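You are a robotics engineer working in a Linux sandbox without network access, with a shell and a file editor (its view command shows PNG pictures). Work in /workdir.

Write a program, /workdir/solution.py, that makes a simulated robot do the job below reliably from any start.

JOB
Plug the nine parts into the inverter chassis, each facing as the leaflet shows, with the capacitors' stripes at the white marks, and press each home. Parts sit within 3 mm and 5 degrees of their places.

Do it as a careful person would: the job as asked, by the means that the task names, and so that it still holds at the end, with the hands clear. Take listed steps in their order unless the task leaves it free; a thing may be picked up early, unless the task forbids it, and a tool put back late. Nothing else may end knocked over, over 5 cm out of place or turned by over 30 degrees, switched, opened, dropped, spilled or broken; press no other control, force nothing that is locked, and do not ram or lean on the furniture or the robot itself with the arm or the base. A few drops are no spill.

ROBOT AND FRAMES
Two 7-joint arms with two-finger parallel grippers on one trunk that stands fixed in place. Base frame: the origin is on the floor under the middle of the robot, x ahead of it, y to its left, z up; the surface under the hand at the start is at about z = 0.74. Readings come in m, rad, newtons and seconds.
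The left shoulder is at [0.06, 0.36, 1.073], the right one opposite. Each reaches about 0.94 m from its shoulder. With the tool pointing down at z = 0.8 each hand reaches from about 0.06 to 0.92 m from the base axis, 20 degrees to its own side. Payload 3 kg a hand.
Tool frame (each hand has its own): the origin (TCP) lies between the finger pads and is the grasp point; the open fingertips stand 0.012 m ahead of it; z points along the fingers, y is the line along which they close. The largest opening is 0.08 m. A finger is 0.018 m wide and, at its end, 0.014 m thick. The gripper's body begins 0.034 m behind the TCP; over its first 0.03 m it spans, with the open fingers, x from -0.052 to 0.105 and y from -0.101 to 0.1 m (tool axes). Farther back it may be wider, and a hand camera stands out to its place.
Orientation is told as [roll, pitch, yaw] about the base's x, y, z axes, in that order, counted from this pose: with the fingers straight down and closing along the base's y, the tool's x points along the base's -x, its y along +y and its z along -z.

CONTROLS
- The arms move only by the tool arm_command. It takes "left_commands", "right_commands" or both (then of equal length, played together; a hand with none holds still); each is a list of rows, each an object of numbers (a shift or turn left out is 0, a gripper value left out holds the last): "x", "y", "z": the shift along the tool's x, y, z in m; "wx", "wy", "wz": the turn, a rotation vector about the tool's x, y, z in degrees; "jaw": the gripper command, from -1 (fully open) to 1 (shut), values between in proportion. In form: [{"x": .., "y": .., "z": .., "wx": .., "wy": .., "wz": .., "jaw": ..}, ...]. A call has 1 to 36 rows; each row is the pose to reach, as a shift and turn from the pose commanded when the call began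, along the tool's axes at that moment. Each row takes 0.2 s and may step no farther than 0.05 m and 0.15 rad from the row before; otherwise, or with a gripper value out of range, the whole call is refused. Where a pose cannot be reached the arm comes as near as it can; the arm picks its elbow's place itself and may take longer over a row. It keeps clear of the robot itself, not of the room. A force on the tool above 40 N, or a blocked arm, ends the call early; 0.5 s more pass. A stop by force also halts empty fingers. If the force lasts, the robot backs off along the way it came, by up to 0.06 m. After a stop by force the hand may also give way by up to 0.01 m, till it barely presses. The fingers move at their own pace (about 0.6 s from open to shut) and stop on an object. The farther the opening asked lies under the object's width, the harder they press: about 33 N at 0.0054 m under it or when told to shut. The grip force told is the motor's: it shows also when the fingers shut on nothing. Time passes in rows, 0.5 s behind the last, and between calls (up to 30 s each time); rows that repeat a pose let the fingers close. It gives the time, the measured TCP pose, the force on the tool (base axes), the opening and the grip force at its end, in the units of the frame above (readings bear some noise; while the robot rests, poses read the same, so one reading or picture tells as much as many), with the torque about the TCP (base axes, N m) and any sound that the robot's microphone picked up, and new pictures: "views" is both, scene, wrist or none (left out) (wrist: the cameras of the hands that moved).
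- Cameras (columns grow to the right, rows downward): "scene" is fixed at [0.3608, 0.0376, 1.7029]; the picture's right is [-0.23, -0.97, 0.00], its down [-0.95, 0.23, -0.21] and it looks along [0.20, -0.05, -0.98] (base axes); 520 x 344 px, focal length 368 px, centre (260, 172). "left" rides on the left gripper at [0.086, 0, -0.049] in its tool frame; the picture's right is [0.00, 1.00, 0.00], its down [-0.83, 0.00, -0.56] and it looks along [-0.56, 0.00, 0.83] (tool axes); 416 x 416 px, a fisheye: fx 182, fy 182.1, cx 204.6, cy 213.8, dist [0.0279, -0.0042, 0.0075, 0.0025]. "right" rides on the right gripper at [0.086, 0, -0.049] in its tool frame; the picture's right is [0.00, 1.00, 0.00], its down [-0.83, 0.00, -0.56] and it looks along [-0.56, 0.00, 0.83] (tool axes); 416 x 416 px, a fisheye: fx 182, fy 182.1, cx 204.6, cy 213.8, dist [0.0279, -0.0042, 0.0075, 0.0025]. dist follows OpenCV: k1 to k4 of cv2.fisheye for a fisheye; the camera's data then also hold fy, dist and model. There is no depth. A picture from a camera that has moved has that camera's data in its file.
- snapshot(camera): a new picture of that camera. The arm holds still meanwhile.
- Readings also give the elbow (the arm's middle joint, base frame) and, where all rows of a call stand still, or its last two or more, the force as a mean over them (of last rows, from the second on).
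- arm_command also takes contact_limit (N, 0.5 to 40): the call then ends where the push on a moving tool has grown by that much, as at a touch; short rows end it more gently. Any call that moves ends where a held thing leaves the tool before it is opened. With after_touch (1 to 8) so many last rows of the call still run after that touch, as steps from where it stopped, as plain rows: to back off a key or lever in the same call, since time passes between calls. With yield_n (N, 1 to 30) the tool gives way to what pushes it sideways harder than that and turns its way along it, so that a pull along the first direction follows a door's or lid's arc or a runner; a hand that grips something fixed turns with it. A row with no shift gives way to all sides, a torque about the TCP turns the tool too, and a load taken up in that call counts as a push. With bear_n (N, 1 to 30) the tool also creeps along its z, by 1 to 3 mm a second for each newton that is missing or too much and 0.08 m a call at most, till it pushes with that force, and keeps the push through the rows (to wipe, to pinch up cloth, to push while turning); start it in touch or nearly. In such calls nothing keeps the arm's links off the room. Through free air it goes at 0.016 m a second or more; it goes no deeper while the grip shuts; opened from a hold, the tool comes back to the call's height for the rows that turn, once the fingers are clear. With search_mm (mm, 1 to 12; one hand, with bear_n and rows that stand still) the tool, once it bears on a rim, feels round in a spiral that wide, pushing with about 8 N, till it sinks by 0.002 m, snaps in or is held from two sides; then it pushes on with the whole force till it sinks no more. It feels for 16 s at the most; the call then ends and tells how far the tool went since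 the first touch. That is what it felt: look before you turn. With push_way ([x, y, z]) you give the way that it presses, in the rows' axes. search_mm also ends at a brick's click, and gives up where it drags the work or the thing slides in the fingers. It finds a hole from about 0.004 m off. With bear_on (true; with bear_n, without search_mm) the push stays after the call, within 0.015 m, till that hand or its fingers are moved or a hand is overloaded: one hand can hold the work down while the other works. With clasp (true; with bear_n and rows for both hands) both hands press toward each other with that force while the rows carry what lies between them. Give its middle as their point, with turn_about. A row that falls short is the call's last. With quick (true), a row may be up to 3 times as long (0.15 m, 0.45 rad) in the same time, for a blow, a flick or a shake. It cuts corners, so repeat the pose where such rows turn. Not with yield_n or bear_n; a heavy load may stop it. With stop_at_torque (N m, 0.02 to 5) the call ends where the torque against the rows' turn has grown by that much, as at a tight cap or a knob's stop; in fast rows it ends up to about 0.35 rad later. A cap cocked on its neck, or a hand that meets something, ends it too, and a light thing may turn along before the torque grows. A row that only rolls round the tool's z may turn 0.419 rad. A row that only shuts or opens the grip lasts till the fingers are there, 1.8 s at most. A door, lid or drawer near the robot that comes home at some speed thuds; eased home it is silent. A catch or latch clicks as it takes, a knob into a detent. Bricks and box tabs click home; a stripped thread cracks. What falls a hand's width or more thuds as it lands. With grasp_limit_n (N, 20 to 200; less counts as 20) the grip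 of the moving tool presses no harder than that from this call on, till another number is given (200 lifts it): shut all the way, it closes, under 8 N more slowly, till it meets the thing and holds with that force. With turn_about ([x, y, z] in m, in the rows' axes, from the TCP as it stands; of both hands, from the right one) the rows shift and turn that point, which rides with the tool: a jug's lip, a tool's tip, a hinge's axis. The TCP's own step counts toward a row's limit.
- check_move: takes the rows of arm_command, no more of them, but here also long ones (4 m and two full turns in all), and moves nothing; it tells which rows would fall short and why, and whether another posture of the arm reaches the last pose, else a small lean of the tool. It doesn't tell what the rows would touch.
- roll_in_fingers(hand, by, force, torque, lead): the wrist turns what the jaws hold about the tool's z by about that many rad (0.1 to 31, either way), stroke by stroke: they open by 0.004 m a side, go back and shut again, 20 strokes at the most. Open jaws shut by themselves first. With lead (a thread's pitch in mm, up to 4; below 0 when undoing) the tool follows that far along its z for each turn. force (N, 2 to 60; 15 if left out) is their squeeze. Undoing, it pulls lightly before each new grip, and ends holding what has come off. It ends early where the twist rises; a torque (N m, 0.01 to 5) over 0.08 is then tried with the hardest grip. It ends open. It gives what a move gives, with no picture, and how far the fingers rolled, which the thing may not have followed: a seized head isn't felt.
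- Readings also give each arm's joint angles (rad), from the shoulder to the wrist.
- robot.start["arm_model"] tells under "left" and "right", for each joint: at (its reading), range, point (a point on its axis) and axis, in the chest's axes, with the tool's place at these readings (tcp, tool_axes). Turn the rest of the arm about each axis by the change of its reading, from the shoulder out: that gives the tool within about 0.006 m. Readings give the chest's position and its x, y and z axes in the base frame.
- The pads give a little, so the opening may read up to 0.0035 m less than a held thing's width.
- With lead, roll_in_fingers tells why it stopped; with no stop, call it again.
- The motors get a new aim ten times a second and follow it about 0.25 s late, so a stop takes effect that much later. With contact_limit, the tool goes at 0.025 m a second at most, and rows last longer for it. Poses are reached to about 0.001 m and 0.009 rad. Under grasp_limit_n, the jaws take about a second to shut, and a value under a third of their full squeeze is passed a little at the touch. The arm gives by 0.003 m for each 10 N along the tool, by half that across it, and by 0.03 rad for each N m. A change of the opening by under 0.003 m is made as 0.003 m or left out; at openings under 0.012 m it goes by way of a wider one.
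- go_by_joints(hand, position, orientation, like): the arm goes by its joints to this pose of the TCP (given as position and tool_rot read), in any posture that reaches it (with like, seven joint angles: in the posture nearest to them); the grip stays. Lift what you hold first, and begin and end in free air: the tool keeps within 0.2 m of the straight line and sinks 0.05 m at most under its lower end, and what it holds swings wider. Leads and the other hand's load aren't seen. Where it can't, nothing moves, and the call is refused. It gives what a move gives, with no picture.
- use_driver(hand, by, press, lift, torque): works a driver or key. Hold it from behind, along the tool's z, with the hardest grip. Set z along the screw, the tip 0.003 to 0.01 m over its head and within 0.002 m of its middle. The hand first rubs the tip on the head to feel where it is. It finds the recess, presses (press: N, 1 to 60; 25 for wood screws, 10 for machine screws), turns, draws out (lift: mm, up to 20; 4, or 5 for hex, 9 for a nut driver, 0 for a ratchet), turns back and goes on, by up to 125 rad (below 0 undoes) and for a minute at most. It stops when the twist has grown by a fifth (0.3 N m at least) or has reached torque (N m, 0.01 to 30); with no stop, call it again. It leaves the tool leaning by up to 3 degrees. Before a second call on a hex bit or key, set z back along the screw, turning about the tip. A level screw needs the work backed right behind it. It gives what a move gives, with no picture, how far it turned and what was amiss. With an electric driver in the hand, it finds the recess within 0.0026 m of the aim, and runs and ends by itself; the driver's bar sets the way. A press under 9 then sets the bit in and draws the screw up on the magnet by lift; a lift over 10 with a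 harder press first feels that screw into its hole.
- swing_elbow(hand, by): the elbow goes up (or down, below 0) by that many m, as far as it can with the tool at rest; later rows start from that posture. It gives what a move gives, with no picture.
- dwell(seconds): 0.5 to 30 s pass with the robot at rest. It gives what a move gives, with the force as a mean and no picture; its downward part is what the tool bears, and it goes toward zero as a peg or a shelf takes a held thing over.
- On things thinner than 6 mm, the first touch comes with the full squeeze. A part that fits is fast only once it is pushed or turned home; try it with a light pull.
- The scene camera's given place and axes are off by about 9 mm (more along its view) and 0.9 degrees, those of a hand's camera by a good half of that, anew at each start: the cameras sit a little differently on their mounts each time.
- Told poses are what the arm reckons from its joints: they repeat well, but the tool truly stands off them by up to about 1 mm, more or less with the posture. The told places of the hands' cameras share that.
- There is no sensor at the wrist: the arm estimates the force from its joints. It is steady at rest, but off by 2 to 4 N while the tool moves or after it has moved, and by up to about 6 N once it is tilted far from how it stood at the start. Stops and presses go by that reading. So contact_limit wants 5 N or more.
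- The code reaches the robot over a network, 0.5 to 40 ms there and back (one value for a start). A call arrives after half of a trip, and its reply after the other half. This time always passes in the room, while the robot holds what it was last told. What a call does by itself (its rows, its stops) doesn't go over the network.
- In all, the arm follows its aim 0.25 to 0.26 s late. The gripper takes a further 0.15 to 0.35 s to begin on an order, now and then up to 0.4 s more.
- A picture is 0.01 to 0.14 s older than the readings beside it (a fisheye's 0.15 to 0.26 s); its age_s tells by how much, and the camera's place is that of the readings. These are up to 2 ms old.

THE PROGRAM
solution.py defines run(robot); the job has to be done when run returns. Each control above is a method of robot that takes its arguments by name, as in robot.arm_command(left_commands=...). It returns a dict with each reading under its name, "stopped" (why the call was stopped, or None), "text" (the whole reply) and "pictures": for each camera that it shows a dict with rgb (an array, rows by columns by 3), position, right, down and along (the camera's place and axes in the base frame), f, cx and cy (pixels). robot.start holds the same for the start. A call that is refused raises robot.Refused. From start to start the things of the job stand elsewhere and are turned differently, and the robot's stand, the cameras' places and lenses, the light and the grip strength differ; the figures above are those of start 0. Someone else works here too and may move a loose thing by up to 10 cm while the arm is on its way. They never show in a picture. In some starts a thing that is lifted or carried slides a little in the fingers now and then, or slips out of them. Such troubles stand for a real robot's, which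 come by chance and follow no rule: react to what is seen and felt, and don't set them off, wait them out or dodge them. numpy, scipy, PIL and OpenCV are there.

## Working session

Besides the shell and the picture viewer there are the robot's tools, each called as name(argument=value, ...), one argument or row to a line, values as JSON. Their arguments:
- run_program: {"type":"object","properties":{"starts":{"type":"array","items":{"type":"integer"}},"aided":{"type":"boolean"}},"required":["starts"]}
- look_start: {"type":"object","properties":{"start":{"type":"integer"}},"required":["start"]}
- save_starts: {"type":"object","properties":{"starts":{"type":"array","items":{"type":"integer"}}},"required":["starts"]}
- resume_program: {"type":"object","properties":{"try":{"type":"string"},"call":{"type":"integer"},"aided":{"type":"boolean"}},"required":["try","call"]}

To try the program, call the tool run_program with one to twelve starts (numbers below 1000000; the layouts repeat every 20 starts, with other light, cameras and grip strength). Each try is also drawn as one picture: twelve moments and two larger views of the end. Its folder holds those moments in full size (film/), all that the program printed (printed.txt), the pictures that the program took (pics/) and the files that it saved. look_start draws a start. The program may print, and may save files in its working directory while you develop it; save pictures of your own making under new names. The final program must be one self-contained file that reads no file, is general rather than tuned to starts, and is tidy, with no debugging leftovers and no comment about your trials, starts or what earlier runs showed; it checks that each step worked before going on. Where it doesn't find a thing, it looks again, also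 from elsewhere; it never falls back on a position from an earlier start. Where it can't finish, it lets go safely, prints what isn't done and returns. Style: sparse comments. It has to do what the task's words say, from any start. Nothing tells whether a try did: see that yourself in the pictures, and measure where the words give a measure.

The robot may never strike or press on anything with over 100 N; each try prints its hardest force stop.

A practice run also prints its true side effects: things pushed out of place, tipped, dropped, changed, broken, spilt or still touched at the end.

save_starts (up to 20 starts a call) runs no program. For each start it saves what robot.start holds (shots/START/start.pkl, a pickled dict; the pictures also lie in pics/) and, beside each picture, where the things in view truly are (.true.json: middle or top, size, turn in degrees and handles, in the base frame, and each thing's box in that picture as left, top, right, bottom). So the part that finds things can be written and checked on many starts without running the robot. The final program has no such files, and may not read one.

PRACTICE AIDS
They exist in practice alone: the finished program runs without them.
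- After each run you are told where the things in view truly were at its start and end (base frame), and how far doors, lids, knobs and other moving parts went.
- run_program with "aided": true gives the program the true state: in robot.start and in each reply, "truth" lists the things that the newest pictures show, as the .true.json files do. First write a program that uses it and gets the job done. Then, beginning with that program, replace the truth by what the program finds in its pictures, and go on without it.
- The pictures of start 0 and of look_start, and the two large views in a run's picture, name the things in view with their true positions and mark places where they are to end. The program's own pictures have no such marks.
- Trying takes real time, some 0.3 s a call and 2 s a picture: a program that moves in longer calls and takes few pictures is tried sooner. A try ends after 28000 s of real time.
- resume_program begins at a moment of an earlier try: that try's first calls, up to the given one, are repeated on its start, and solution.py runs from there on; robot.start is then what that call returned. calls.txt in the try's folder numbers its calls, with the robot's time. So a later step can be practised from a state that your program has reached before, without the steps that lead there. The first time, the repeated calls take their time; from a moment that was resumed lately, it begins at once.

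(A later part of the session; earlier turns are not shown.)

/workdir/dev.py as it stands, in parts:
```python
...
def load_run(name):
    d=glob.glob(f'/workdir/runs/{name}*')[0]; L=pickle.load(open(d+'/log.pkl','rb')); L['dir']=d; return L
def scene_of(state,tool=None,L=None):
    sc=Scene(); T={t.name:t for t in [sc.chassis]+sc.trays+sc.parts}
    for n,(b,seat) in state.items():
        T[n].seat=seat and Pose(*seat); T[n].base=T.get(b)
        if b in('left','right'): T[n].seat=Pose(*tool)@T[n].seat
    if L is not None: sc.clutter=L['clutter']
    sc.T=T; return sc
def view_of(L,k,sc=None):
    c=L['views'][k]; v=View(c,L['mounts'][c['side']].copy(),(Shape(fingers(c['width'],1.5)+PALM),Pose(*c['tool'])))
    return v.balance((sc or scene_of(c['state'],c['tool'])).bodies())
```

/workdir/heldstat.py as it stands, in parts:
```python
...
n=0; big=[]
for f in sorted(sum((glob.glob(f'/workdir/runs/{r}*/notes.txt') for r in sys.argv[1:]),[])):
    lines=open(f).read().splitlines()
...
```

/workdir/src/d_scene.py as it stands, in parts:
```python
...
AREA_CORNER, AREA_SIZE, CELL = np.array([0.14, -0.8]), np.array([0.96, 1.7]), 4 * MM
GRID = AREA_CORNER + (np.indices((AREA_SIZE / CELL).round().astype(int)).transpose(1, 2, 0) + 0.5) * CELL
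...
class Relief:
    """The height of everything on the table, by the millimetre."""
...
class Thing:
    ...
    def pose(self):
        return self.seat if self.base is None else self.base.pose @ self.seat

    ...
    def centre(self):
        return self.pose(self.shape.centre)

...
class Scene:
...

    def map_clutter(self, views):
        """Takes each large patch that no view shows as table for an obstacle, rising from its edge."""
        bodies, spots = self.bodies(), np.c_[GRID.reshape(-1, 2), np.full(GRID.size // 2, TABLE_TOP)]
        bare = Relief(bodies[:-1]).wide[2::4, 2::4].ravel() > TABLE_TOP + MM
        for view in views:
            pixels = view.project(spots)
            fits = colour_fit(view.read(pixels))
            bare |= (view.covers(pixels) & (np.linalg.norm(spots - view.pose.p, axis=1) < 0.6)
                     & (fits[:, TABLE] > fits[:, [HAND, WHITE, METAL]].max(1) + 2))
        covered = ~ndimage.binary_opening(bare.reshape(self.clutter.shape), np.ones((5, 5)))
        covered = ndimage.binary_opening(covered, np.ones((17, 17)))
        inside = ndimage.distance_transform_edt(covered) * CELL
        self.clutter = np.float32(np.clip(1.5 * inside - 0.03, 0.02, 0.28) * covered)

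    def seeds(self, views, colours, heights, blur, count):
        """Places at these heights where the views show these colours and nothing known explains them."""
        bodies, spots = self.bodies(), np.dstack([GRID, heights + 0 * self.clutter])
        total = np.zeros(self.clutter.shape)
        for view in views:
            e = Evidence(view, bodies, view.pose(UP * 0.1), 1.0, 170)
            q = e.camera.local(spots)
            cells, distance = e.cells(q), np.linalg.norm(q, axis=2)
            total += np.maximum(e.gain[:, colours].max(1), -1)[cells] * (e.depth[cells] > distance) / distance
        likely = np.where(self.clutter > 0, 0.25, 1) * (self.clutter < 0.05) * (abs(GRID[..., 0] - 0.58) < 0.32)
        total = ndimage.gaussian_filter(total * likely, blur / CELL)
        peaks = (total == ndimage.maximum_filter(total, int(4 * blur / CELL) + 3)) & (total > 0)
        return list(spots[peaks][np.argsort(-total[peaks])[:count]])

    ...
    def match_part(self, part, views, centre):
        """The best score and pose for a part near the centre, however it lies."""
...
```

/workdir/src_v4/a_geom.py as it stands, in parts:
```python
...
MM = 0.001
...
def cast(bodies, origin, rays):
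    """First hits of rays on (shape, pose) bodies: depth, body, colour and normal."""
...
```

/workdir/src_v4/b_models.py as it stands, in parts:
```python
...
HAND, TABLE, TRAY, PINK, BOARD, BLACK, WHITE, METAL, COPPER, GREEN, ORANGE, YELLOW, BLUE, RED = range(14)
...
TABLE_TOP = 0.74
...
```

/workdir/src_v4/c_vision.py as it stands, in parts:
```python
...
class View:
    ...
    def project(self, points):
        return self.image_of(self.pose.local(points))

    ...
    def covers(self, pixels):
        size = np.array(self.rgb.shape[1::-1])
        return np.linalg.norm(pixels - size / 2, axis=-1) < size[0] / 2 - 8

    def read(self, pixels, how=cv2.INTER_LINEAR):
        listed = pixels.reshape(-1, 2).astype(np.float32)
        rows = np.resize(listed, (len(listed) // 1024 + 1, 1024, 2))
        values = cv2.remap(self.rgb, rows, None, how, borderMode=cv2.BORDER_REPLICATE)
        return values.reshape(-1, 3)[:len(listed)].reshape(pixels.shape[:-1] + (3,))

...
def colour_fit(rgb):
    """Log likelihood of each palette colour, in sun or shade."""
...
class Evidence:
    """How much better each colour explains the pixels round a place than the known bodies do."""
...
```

View /workdir/v/cl.png

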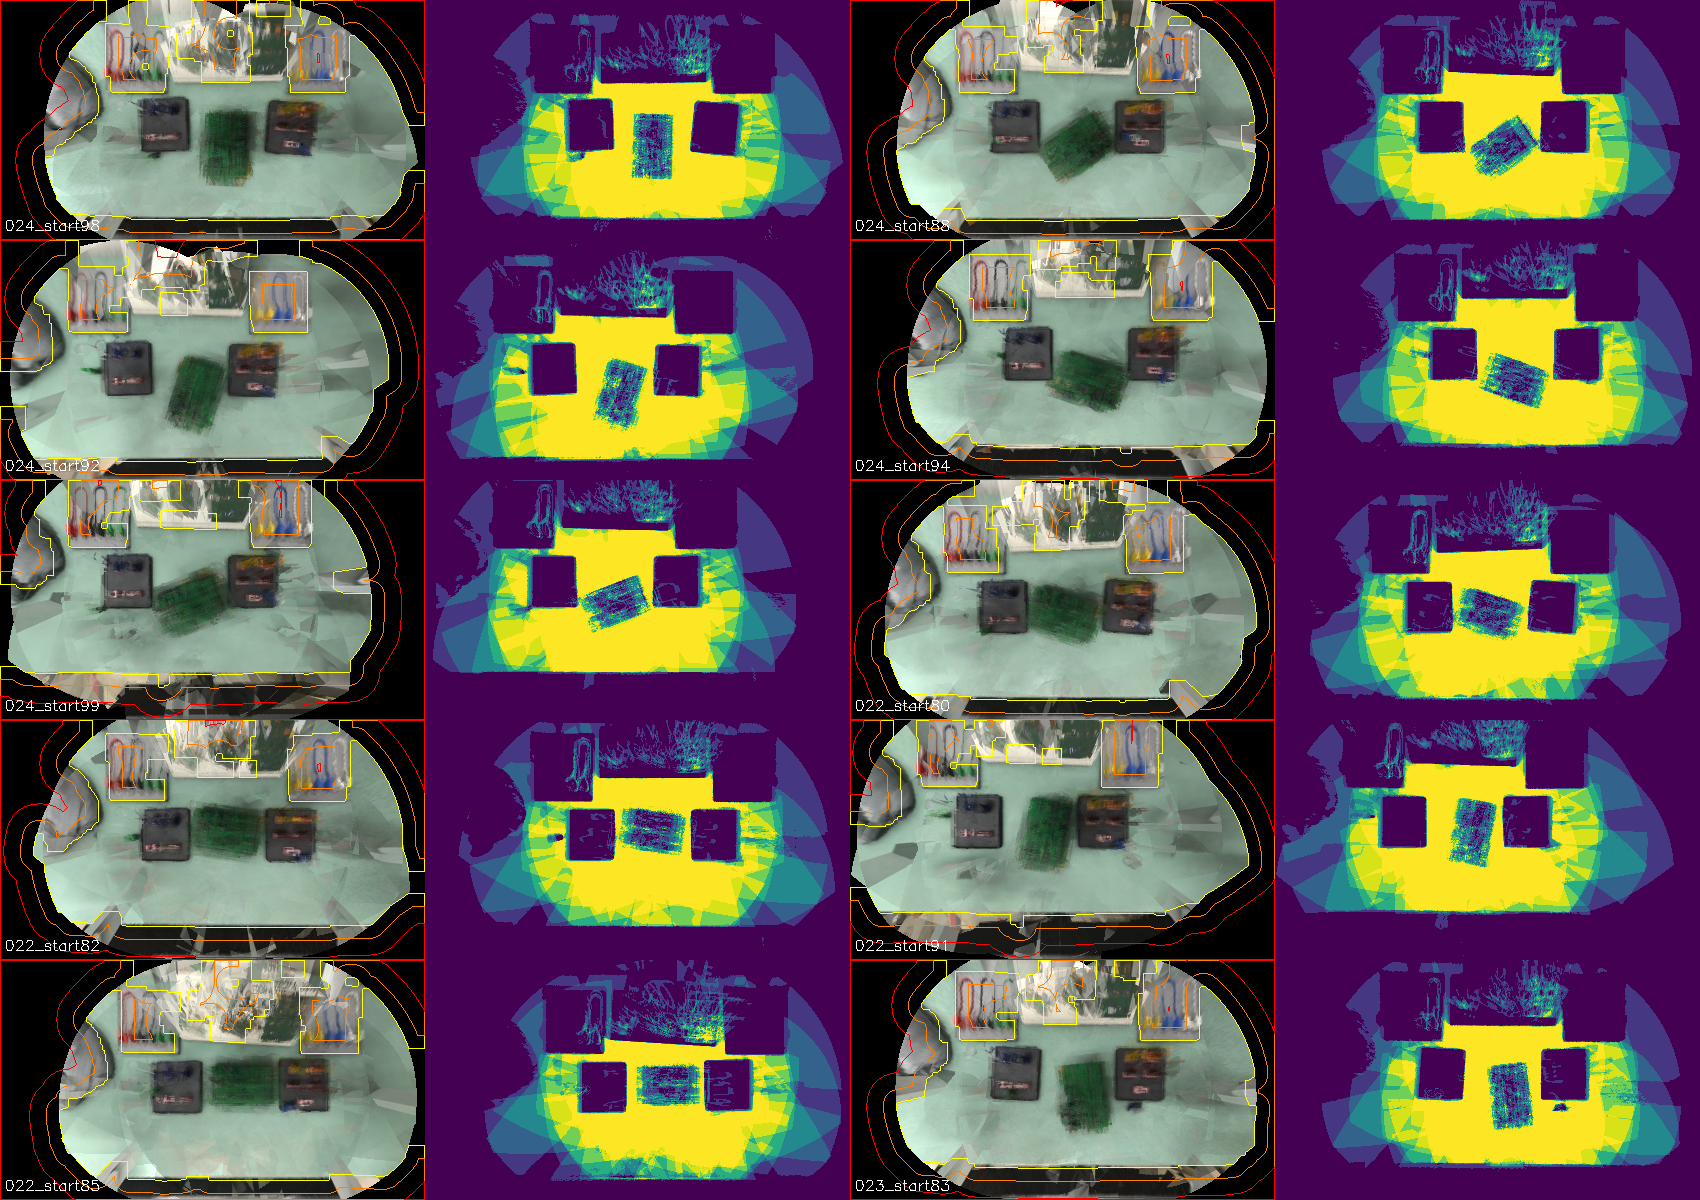

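```bash
cd /workdir && python3 - <<'E'
def sub(path, old, new):
    s = open(path).read()
    assert s.count(old) == 1, (path, old, s.count(old))
    open(path, 'w').write(s.replace(old, new))
s=open('src/d_scene.py').read()
a=s.index('    def map_clutter'); b=s.index('    def seeds')
s=s[:a]+'''    def map_clutter(self, views):
        """Takes each large patch beyond the open table for an obstacle, rising from its edge unless it lies in front."""
        bodies, spots = self.bodies(), np.c_[GRID.reshape(-1, 2), np.full(GRID.size // 2, TABLE_TOP)]
        votes = 9.0 * (Relief(bodies[:-1]).wide[2::4, 2::4].ravel() > TABLE_TOP + MM)
        for view in views:
            pixels = view.project(spots)
            fits = colour_fit(view.read(pixels))
            shown = view.covers(pixels) & (np.linalg.norm(spots - view.pose.p, axis=1) < 0.6)
            votes += shown * ((fits[:, TABLE] > fits[:, [HAND, WHITE, METAL]].max(1) + 2) - 0.25)
        patches = ndimage.label(ndimage.binary_opening(votes.reshape(self.clutter.shape) > 0, np.ones((9, 9))))[0]
        covered = ndimage.binary_opening(patches != 1 + np.bincount(patches.ravel())[1:].argmax(), np.ones((17, 17)))
        inside = ndimage.distance_transform_edt(covered) * CELL
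        self.clutter = np.float32(np.clip(1.5 * inside * (GRID[..., 0] > 0.4), 0.02, 0.28) * covered)

'''+s[b:]
open('src/d_scene.py','w').write(s)
E
OMP_NUM_THREADS=1 python3 t16.py cl 024_start98 024_start88 024_start92 024_start94 024_start99 022_start80 022_start82 022_start91 022_start85 023_start83 2>&1 | grep -v Warn | tail
```

```text
  im=np.nan_to_num(np.nanmedian(pics,0)).reshape(GRID.shape[:2]+(3,)).clip(0,255).astype(np.uint8)
```

View /workdir/v/cl.png

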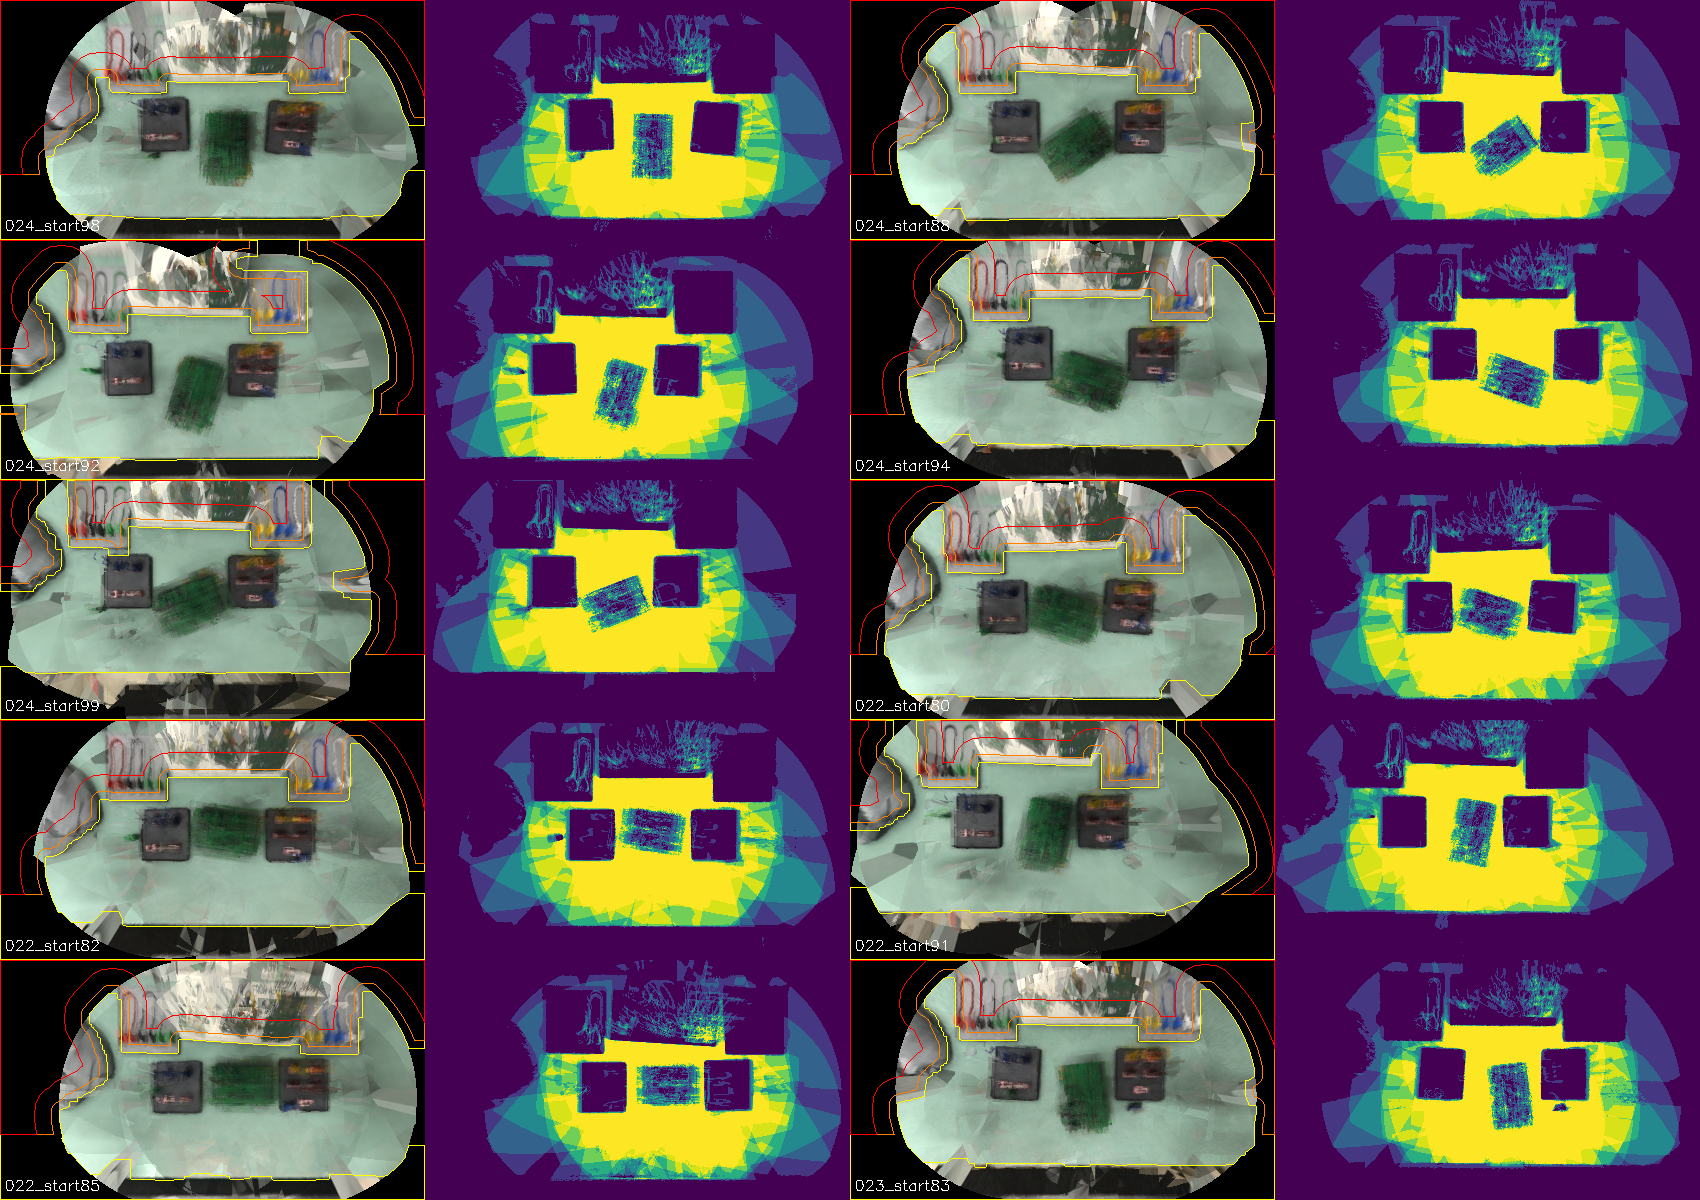

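```bash
cd /workdir && cat > t17.py <<'E'
exec(open('/workdir/dev.py').read())
for d in sorted(glob.glob('runs/01[5-7]_*')+glob.glob('runs/02[234]_*')):
    r=d[5:]
    try: L=load_run(r)
    except Exception as e: print(r,e); continue
    c=L['views'][18]; st=dict(c['state'])
    if 'green terminal block' not in st: continue
    later=L['views'][24]['state']
    for n in ('green terminal block','control module'): st[n]=(None,None)
    sc=scene_of(st,c['tool']); views=[view_of(L,k,sc) for k in range(18)]
    sc.map_clutter(views)
    s2=scene_of(later,L['views'][24]['tool'])
    dist=ndimage.distance_transform_edt(Relief(s2.bodies()[:-1]).exact[2::4,2::4]<TABLE_TOP+MM)*CELL
    g=s2.T['green terminal block']
    print(r,'gap to clutter %.3f'%dist[sc.clutter>0].min(),'to 5cm %.3f'%dist[sc.clutter>0.05].min(),'bare m2 %.2f'%((sc.clutter==0).sum()*CELL**2), 'green %.3f'%(np.linalg.norm(GRID-g.centre[:2],axis=2)[sc.clutter>0].min() if g.known else 9))
    del L,views
E
OMP_NUM_THREADS=1 python3 t17.py 2>&1 | sort -k5 -n | awk 'NR<=12 || NR%8==0'
```

```text
015_start54 gap to clutter 0.000 to 5cm 0.000 bare m2 0.76 green 0.144
022_start89 gap to clutter 0.008 to 5cm 0.040 bare m2 0.69 green 0.105
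024_start99 gap to clutter 0.008 to 5cm 0.040 bare m2 0.76 green 0.211
015_start49 gap to clutter 0.009 to 5cm 0.044 bare m2 0.72 green 0.106
022_start84 gap to clutter 0.009 to 5cm 0.044 bare m2 0.80 green 0.121
017_start69 gap to clutter 0.011 to 5cm 0.044 bare m2 0.75 green 0.107
015_start56 gap to clutter 0.012 to 5cm 0.044 bare m2 0.71 green 0.139
016_start79 gap to clutter 0.012 to 5cm 0.044 bare m2 0.75 green 0.236
022_start97 gap to clutter 0.012 to 5cm 0.045 bare m2 0.73 green 0.153
015_start45 gap to clutter 0.024 to 5cm 0.056 bare m2 0.74 green 0.149
022_start85 gap to clutter 0.024 to 5cm 0.056 bare m2 0.73 green 0.145
017_start65 gap to clutter 0.028 to 5cm 0.060 bare m2 0.74 green 0.146
023_start83 gap to clutter 0.032 to 5cm 0.064 bare m2 0.72 green 0.213
017_start60 gap to clutter 0.036 to 5cm 0.070 bare m2 0.75 green 0.226
022_start87 gap to clutter 0.036 to 5cm 0.068 bare m2 0.77 green 0.144
015_start50 gap to clutter 0.040 to 5cm 0.072 bare m2 0.76 green 0.216
023_start90 gap to clutter 0.040 to 5cm 0.072 bare m2 0.76 green 0.216
```

```bash
cd /workdir && cat > t18.py <<'E'
# halo statistics at every close identification
exec(open('/workdir/dev.py').read())
import re
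def halo(sc,part,pose,views):
    out=[];own=[]
    for v in views:
        e=Evidence(v,sc.bodies(part),pose(part.shape.centre),part.shape.radius+0.015,70)
        depth=cast([(part.shape,pose)],e.camera.p,e.rays)[0].reshape(e.size,-1)<9
        d=ndimage.distance_transform_edt(~depth).ravel()
        ring=(d>2.5)&(d<8)&~e.blind
        out.append(e.gain[ring].max(1)>1.5); own.append(e.gain[ring][:,[part.colour,METAL,WHITE]].max(1)>0.5)
    a,b=np.concatenate(out),np.concatenate(own)
    return a.mean() if len(a) else -1, b.mean() if len(b) else -1
for d in sys.argv[1:]:
    r=d[5:]
    try: L=load_run(r)
    except Exception as e: continue
    lines=open(d+'/notes.txt').read().splitlines()
    n=0
    for i,l in enumerate(lines):
        m=re.match(r'\s*[\d.]+ v(\d+) track (.*?) ([\d.]+) (-?[\d.]+) \[',l)
        if not m or ' match ' not in lines[i-1]: continue
        k,name=int(m[1]),m[2]
        ok=any(' found ' in x and f' v{k} ' in x for x in lines[i:i+9])
        n+=not ok
        if not ok and n>14: continue
        c=L['views'][k]; sc=scene_of(c['state'],c['tool'],L); p=sc.T[name]
        if not p.known: continue
        views=[view_of(L,j,sc) for j in (k-2,k-1,k)]
        pose=sc.match_part(p,views,p.centre)[1] if not ok else None
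        if ok:
            c2=L['views'][k+1]; s2=scene_of(c2['state'],c2['tool']); pose=s2.T[name].pose if s2.T[name].known else p.pose
        print('OK ' if ok else 'no ',r,k,name.replace(' ','_'),m[3],m[4],'halo %.2f %.2f'%halo(sc,p,pose,views),pose(p.shape.centre).round(3),flush=True)
    del L
E
(OMP_NUM_THREADS=1 python3 t18.py runs/024_* runs/022_start9[57] runs/016_* > o1.txt 2>&1 &) ; OMP_NUM_THREADS=1 timeout 500 python3 t18.py runs/017_start6[0-35789] runs/017_start7* runs/020_start6[38] runs/020_start72 > o2.txt 2>&1; cat o1.txt o2.txt | grep '^OK' | sort -k8 -n -r | head -14; echo; cat o1.txt o2.txt | grep '^OK' | sort -k5 -n | head -8; echo; cat o1.txt o2.txt | grep '^no' | sort -k8 -n | head -50; cat o1.txt o2.txt | cut -c1-2 | sort | uniq -c
```

```text
OK  020_start72 65 relay 0.77 1.00 halo 0.22 0.15 [0.762 0.053 0.751]
OK  020_start72 72 relay 0.77 1.00 halo 0.18 0.13 [0.762 0.052 0.752]
OK  020_start63 45 first_driver_card 0.63 1.00 halo 0.16 0.00 [ 0.621 -0.137  0.746]
OK  020_start68 135 control_module 0.68 0.91 halo 0.15 0.01 [ 0.663 -0.255  0.755]
OK  024_start92 62 relay 0.86 1.00 halo 0.13 0.05 [0.536 0.113 0.795]
OK  017_start61 84 first_capacitor 0.76 0.82 halo 0.11 0.01 [0.545 0.259 0.758]
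OK  020_start72 42 first_driver_card 0.80 0.99 halo 0.10 0.02 [0.503 0.115 0.812]
OK  020_start68 138 first_driver_card 0.70 0.92 halo 0.10 0.01 [ 0.724 -0.251  0.755]
OK  024_start96 95 first_capacitor 0.68 0.89 halo 0.09 0.00 [0.637 0.083 0.759]
OK  020_start63 83 relay 0.75 1.00 halo 0.09 0.00 [ 0.661 -0.139  0.76 ]
OK  017_start68 69 first_driver_card 0.74 0.96 halo 0.09 0.08 [ 0.559 -0.311  0.757]
OK  017_start62 65 first_capacitor 0.71 0.96 halo 0.09 0.00 [0.726 0.128 0.766]
OK  024_start88 65 second_driver_card 0.81 0.99 halo 0.08 0.00 [ 0.443 -0.088  0.746]
OK  017_start69 66 first_capacitor 0.80 0.98 halo 0.08 0.00 [0.733 0.185 0.765]

OK  017_start72 42 first_driver_card 0.58 0.95 halo 0.04 0.00 [ 0.599 -0.041  0.757]
OK  024_start98 129 fuse 0.58 0.84 halo 0.05 0.00 [0.571 0.098 0.748]
OK  020_start63 23 control_module 0.59 0.99 halo 0.01 0.00 [ 0.513 -0.236  0.752]
OK  017_start72 67 second_driver_card 0.60 1.00 halo 0.04 0.00 [0.611 0.017 0.746]
OK  020_start63 45 first_driver_card 0.63 1.00 halo 0.16 0.00 [ 0.621 -0.137  0.746]
OK  017_start63 23 control_module 0.64 0.99 halo 0.01 0.00 [ 0.512 -0.236  0.752]
OK  017_start74 64 first_driver_card 0.64 0.88 halo 0.02 0.01 [ 0.663 -0.236  0.757]
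OK  017_start65 30 fuse 0.67 0.91 halo 0.00 0.00 [0.542 0.14  0.763]

no  020_start68 79 green_terminal_block 0.20 0.85 halo 0.01 0.31 [ 0.613 -0.076  0.793]
no  020_start68 129 green_terminal_block 0.22 0.76 halo 0.02 0.40 [ 0.64  -0.13   0.788]
no  020_start68 82 green_terminal_block 0.23 0.88 halo 0.02 0.33 [ 0.647 -0.118  0.788]
no  020_start68 85 green_terminal_block 0.21 0.75 halo 0.02 0.18 [ 0.587 -0.142  0.801]
no  020_start68 88 green_terminal_block 0.24 0.89 halo 0.02 0.27 [ 0.65  -0.171  0.788]
no  020_start68 126 green_terminal_block 0.22 0.92 halo 0.03 0.27 [ 0.644 -0.115  0.785]
no  024_start98 30 fuse 0.43 0.92 halo 0.05 0.00 [0.569 0.097 0.748]
no  024_start98 51 fuse 0.41 0.91 halo 0.05 0.00 [0.569 0.097 0.747]
no  020_start68 120 green_terminal_block 0.30 0.76 halo 0.16 0.18 [ 0.637 -0.211  0.792]
no  020_start68 123 green_terminal_block 0.28 0.66 halo 0.17 0.19 [ 0.64  -0.209  0.788]
no  020_start68 91 green_terminal_block 0.19 0.73 halo 0.19 0.18 [ 0.638 -0.21   0.786]
no  024_start98 63 fuse 0.24 0.62 halo 0.41 0.36 [ 0.826 -0.213  0.77 ]
no  024_start98 69 fuse 0.15 0.86 halo 0.42 0.23 [ 0.808 -0.122  0.747]
no  024_start98 33 fuse 0.29 0.27 halo 0.45 0.45 [0.781 0.106 0.772]
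no  020_start68 94 control_module 0.17 0.53 halo 0.47 0.21 [ 0.829 -0.14   0.745]
no  024_start99 74 second_driver_card 0.11 0.54 halo 0.54 0.57 [0.321 0.528 0.756]
no  024_start98 60 fuse 0.25 0.84 halo 0.55 0.49 [ 0.828 -0.21   0.753]
no  024_start99 77 second_driver_card 0.09 0.88 halo 0.61 0.73 [0.291 0.569 0.748]
no  020_start68 100 control_module 0.30 0.99 halo 0.64 0.56 [ 0.807 -0.333  0.746]
no  024_start98 36 fuse 0.40 0.90 halo 0.66 0.65 [0.817 0.153 0.75 ]
no  024_start99 80 second_driver_card 0.11 0.98 halo 0.69 0.56 [0.292 0.252 0.785]
no  024_start98 48 fuse 0.36 0.99 halo 0.70 0.69 [0.827 0.18  0.766]
no  024_start98 54 fuse 0.35 0.99 halo 0.73 0.65 [0.741 0.261 0.761]
no  020_start68 97 control_module 0.17 0.89 halo 0.74 0.30 [ 0.791 -0.262  0.759]
no  024_start98 39 fuse 0.41 0.99 halo 0.74 0.73 [0.827 0.182 0.767]
no  024_start98 45 fuse 0.34 0.99 halo 0.74 0.74 [0.825 0.171 0.754]
no  024_start98 66 fuse 0.25 0.99 halo 0.74 0.60 [ 0.746 -0.281  0.762]
no  024_start99 83 second_driver_card 0.12 0.98 halo 0.77 0.69 [0.29  0.05  0.744]
no  024_start98 78 fuse 0.38 0.99 halo 0.78 0.70 [0.74  0.309 0.762]
no  024_start98 75 fuse 0.44 0.99 halo 0.87 0.78 [0.742 0.334 0.764]
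no  020_start68 106 control_module 0.15 0.98 halo 0.88 0.88 [ 0.84  -0.44   0.784]
no  024_start99 89 second_driver_card 0.12 0.98 halo 0.88 0.81 [0.858 0.531 0.777]
no  020_start68 103 control_module 0.13 0.97 halo 0.98 0.99 [ 0.851 -0.437  0.771]
    127 OK
     33 no
```

```bash
cd /workdir && ls && wc -l src/*.py && cat build.sh && cat src/z_dev.py
```

```text
__pycache__
ba.py
boardfit.pkl
brief.py
build.sh
c13.py
c13b.py
cal13.pkl
crops.py
dev.py
dims.py
dims2.py
fit1.py
fit2.py
fit3.py
head.py
heldstat.py
lib.py
mont.py
o1.txt
o2.txt
obs.pkl
obs.py
ov.py
p1.py
p2.py
p3.py
pics
runs
shots
solution.py
src
src_v1
src_v2
src_v3
src_v4
start0
stats.pkl
stats.py
stuck.py
t1.py
t10.py
t11.py
t12.py
t13.py
t14.py
t15.py
t16.py
t17.py
t18.py
t2.py
t3.py
t4.py
t5.py
t6.py
t7.py
t8.py
t9.py
up.py
v
vs.py
  201 src/a_geom.py
  152 src/b_models.py
  290 src/c_vision.py
  327 src/d_scene.py
  201 src/e_arm.py
  226 src/f_plan.py
  215 src/g_hands.py
  196 src/h_job.py
  137 src/z_dev.py
 1945 total
#!/bin/bash
# build.sh dev|final
cd /workdir
if [ "$1" = dev ]; then cat src/[a-z]_*.py > solution.py
else cat src/[a-y]_*.py | grep -v '# DEV$' > solution.py; fi
python3 -m py_compile solution.py && wc -l solution.py


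import pickle, time, traceback
KEPT, NOTES = [], []


def fmt(x):
    if isinstance(x, np.ndarray):
        if x.shape == (6,) and abs(x[:3]).max() < 0.2:
            return "[%.1f %.1f %.1f | %.2f %.2f %.2f]" % (*(x[:3] * 1000), *np.degrees(x[3:]))
        return str(np.round(x, 4).tolist())
    if isinstance(x, (float, np.floating)):
        return "%.2f" % x
    return str(x)


def note(*what):
    NOTES.append("%6.1f v%d " % (time.process_time(), len(KEPT) - 1) + " ".join(fmt(x) for x in what))
    if "QUIET" not in globals():
        with open("notes.txt", "a") as f:
            f.write(NOTES[-1] + "\n")


def keep(view, arm, rgb):
    KEPT.append(dict(side=arm.side, rgb=rgb, position=view.told.p,
                     right=view.told.R[:, 0], down=view.told.R[:, 1], along=view.told.R[:, 2], f=view.focal[0],
                     fy=view.focal[1], cx=view.middle[0], cy=view.middle[1], dist=view.bend, width=arm.width,
                     tool=(arm.pose.p, arm.pose.R), joints=arm.reading("joint angles"), t=arm.reply.get("t"),
                     state=state_of(JOBS[-1])))


def state_of(job):
    return {t.name: (getattr(t.base, "name", getattr(t.base, "side", None)), t.seat and (t.seat.p, t.seat.R))
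            for t in [job.scene.chassis] + job.scene.trays + job.scene.parts}


def dump(job):
    pickle.dump(dict(views=KEPT, mounts={a.side: a.mount for a in job.hands.arms}, state=state_of(job),
                     clutter=job.scene.clutter), open("log.pkl", "wb"))


JOBS = []
_init = Job.__init__


def _new_init(self, robot):
    JOBS.append(self)
    _init(self, robot)


Job.__init__ = _new_init

DROPS = 3
DROP_NAMES = None
_run = run
TO_DROP, DICE = [], []


def sabotage(job, part, goal):
    if part.name not in TO_DROP:
        return
    TO_DROP.remove(part.name)
    arm, dice = part.base, DICE[0]
    share = dice.choice([0, dice.random(), dice.random(), 1])
    places, turns = arm.route(arm.pose, goal, 5 * MM, 0.05)
    k = min(int(share * len(places)), len(places) - 1)
    relief = job.scene.relief(part)
    level = (places[:, 2] - job.hands.headroom(arm, relief, places, turns, arm.width)).max() + 0.018
    job.hands.travel(arm, Pose(np.r_[places[k, :2], level], turns[k]))
    note("EVENT sabotage", part.name, share, part.centre)
    ahead = min(k + 12, len(places) - 1)
    rows = arm.rows([Pose(np.r_[places[j, :2], level], turns[j]) for j in np.linspace(k, ahead, 7).astype(int)[1:]])
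    rows[0]["jaw"] = jaw_for(arm.width + 6 * MM)
    arm.command(rows)
    arm.set_jaws(0)
    raise Trouble("sabotage")


MOVES = []
_fetch = Job.fetch


def _moved(self, part):
    """Imitates someone moving a thing, by shifting the belief."""
    if part.name in MOVES:
        MOVES.remove(part.name)
        dice, scene = DICE[0], self.scene
        thing = {"relay": part.holder, "first capacitor": part.holder, "second driver card": scene.chassis}.get(part.name, part)
        if thing is not part and dice.random() < 0.6:
            return _fetch(self, part)
        relief = Relief(scene.bodies(thing, *scene.load(thing))[:-1], scene.clutter)
        for _ in range(400):
            a, r = dice.random() * 6.283, dice.uniform(0.02, 0.1)
            pose = Pose(thing.pose.p + (r * np.cos(a), r * np.sin(a), 0), about("z", dice.uniform(-25, 25)) @ thing.pose.R)
            points = pose(thing.shape.skin(4 * MM)[0])
            gap = relief.gaps(relief.near, points)
            if thing is part:
                pose = pose.shifted(-gap * UP)
            if abs(gap) < (0.006 if thing is part else 0.001):
                note("EVENT moved", thing.name, thing.pose.p, pose.p)
                thing.put(pose, scene.base_under(pose.p) if thing is part else None)
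                break
    return _fetch(self, part)


Job.fetch = _moved
_attempt = Job.attempt
COUNT = collections.Counter()


def _counted(self, name, step, *arguments):
    ok = _attempt(self, name, step, *arguments)
    COUNT[name] += not ok
    if COUNT[name] > 8 and not name.endswith("hand"):
        note("EVENT giving up", name)
        COUNT[name] = -99
        raise GiveUp
    return ok


class GiveUp(BaseException):
    pass


Job.attempt = _counted


def run(robot):
    DICE.append(np.random.default_rng(int(np.sum(robot.start["pictures"]["left"]["rgb"])) + 1))
    TO_DROP.extend(DROP_NAMES or DICE[0].choice([row[0] for row in LEAFLET], DROPS, replace=False))
    try:
        _run(robot)
    except GiveUp:
        print("gave up")
    finally:
        note("end", robot.snapshot(camera="scene").get("t"))
        dump(JOBS[-1])
```

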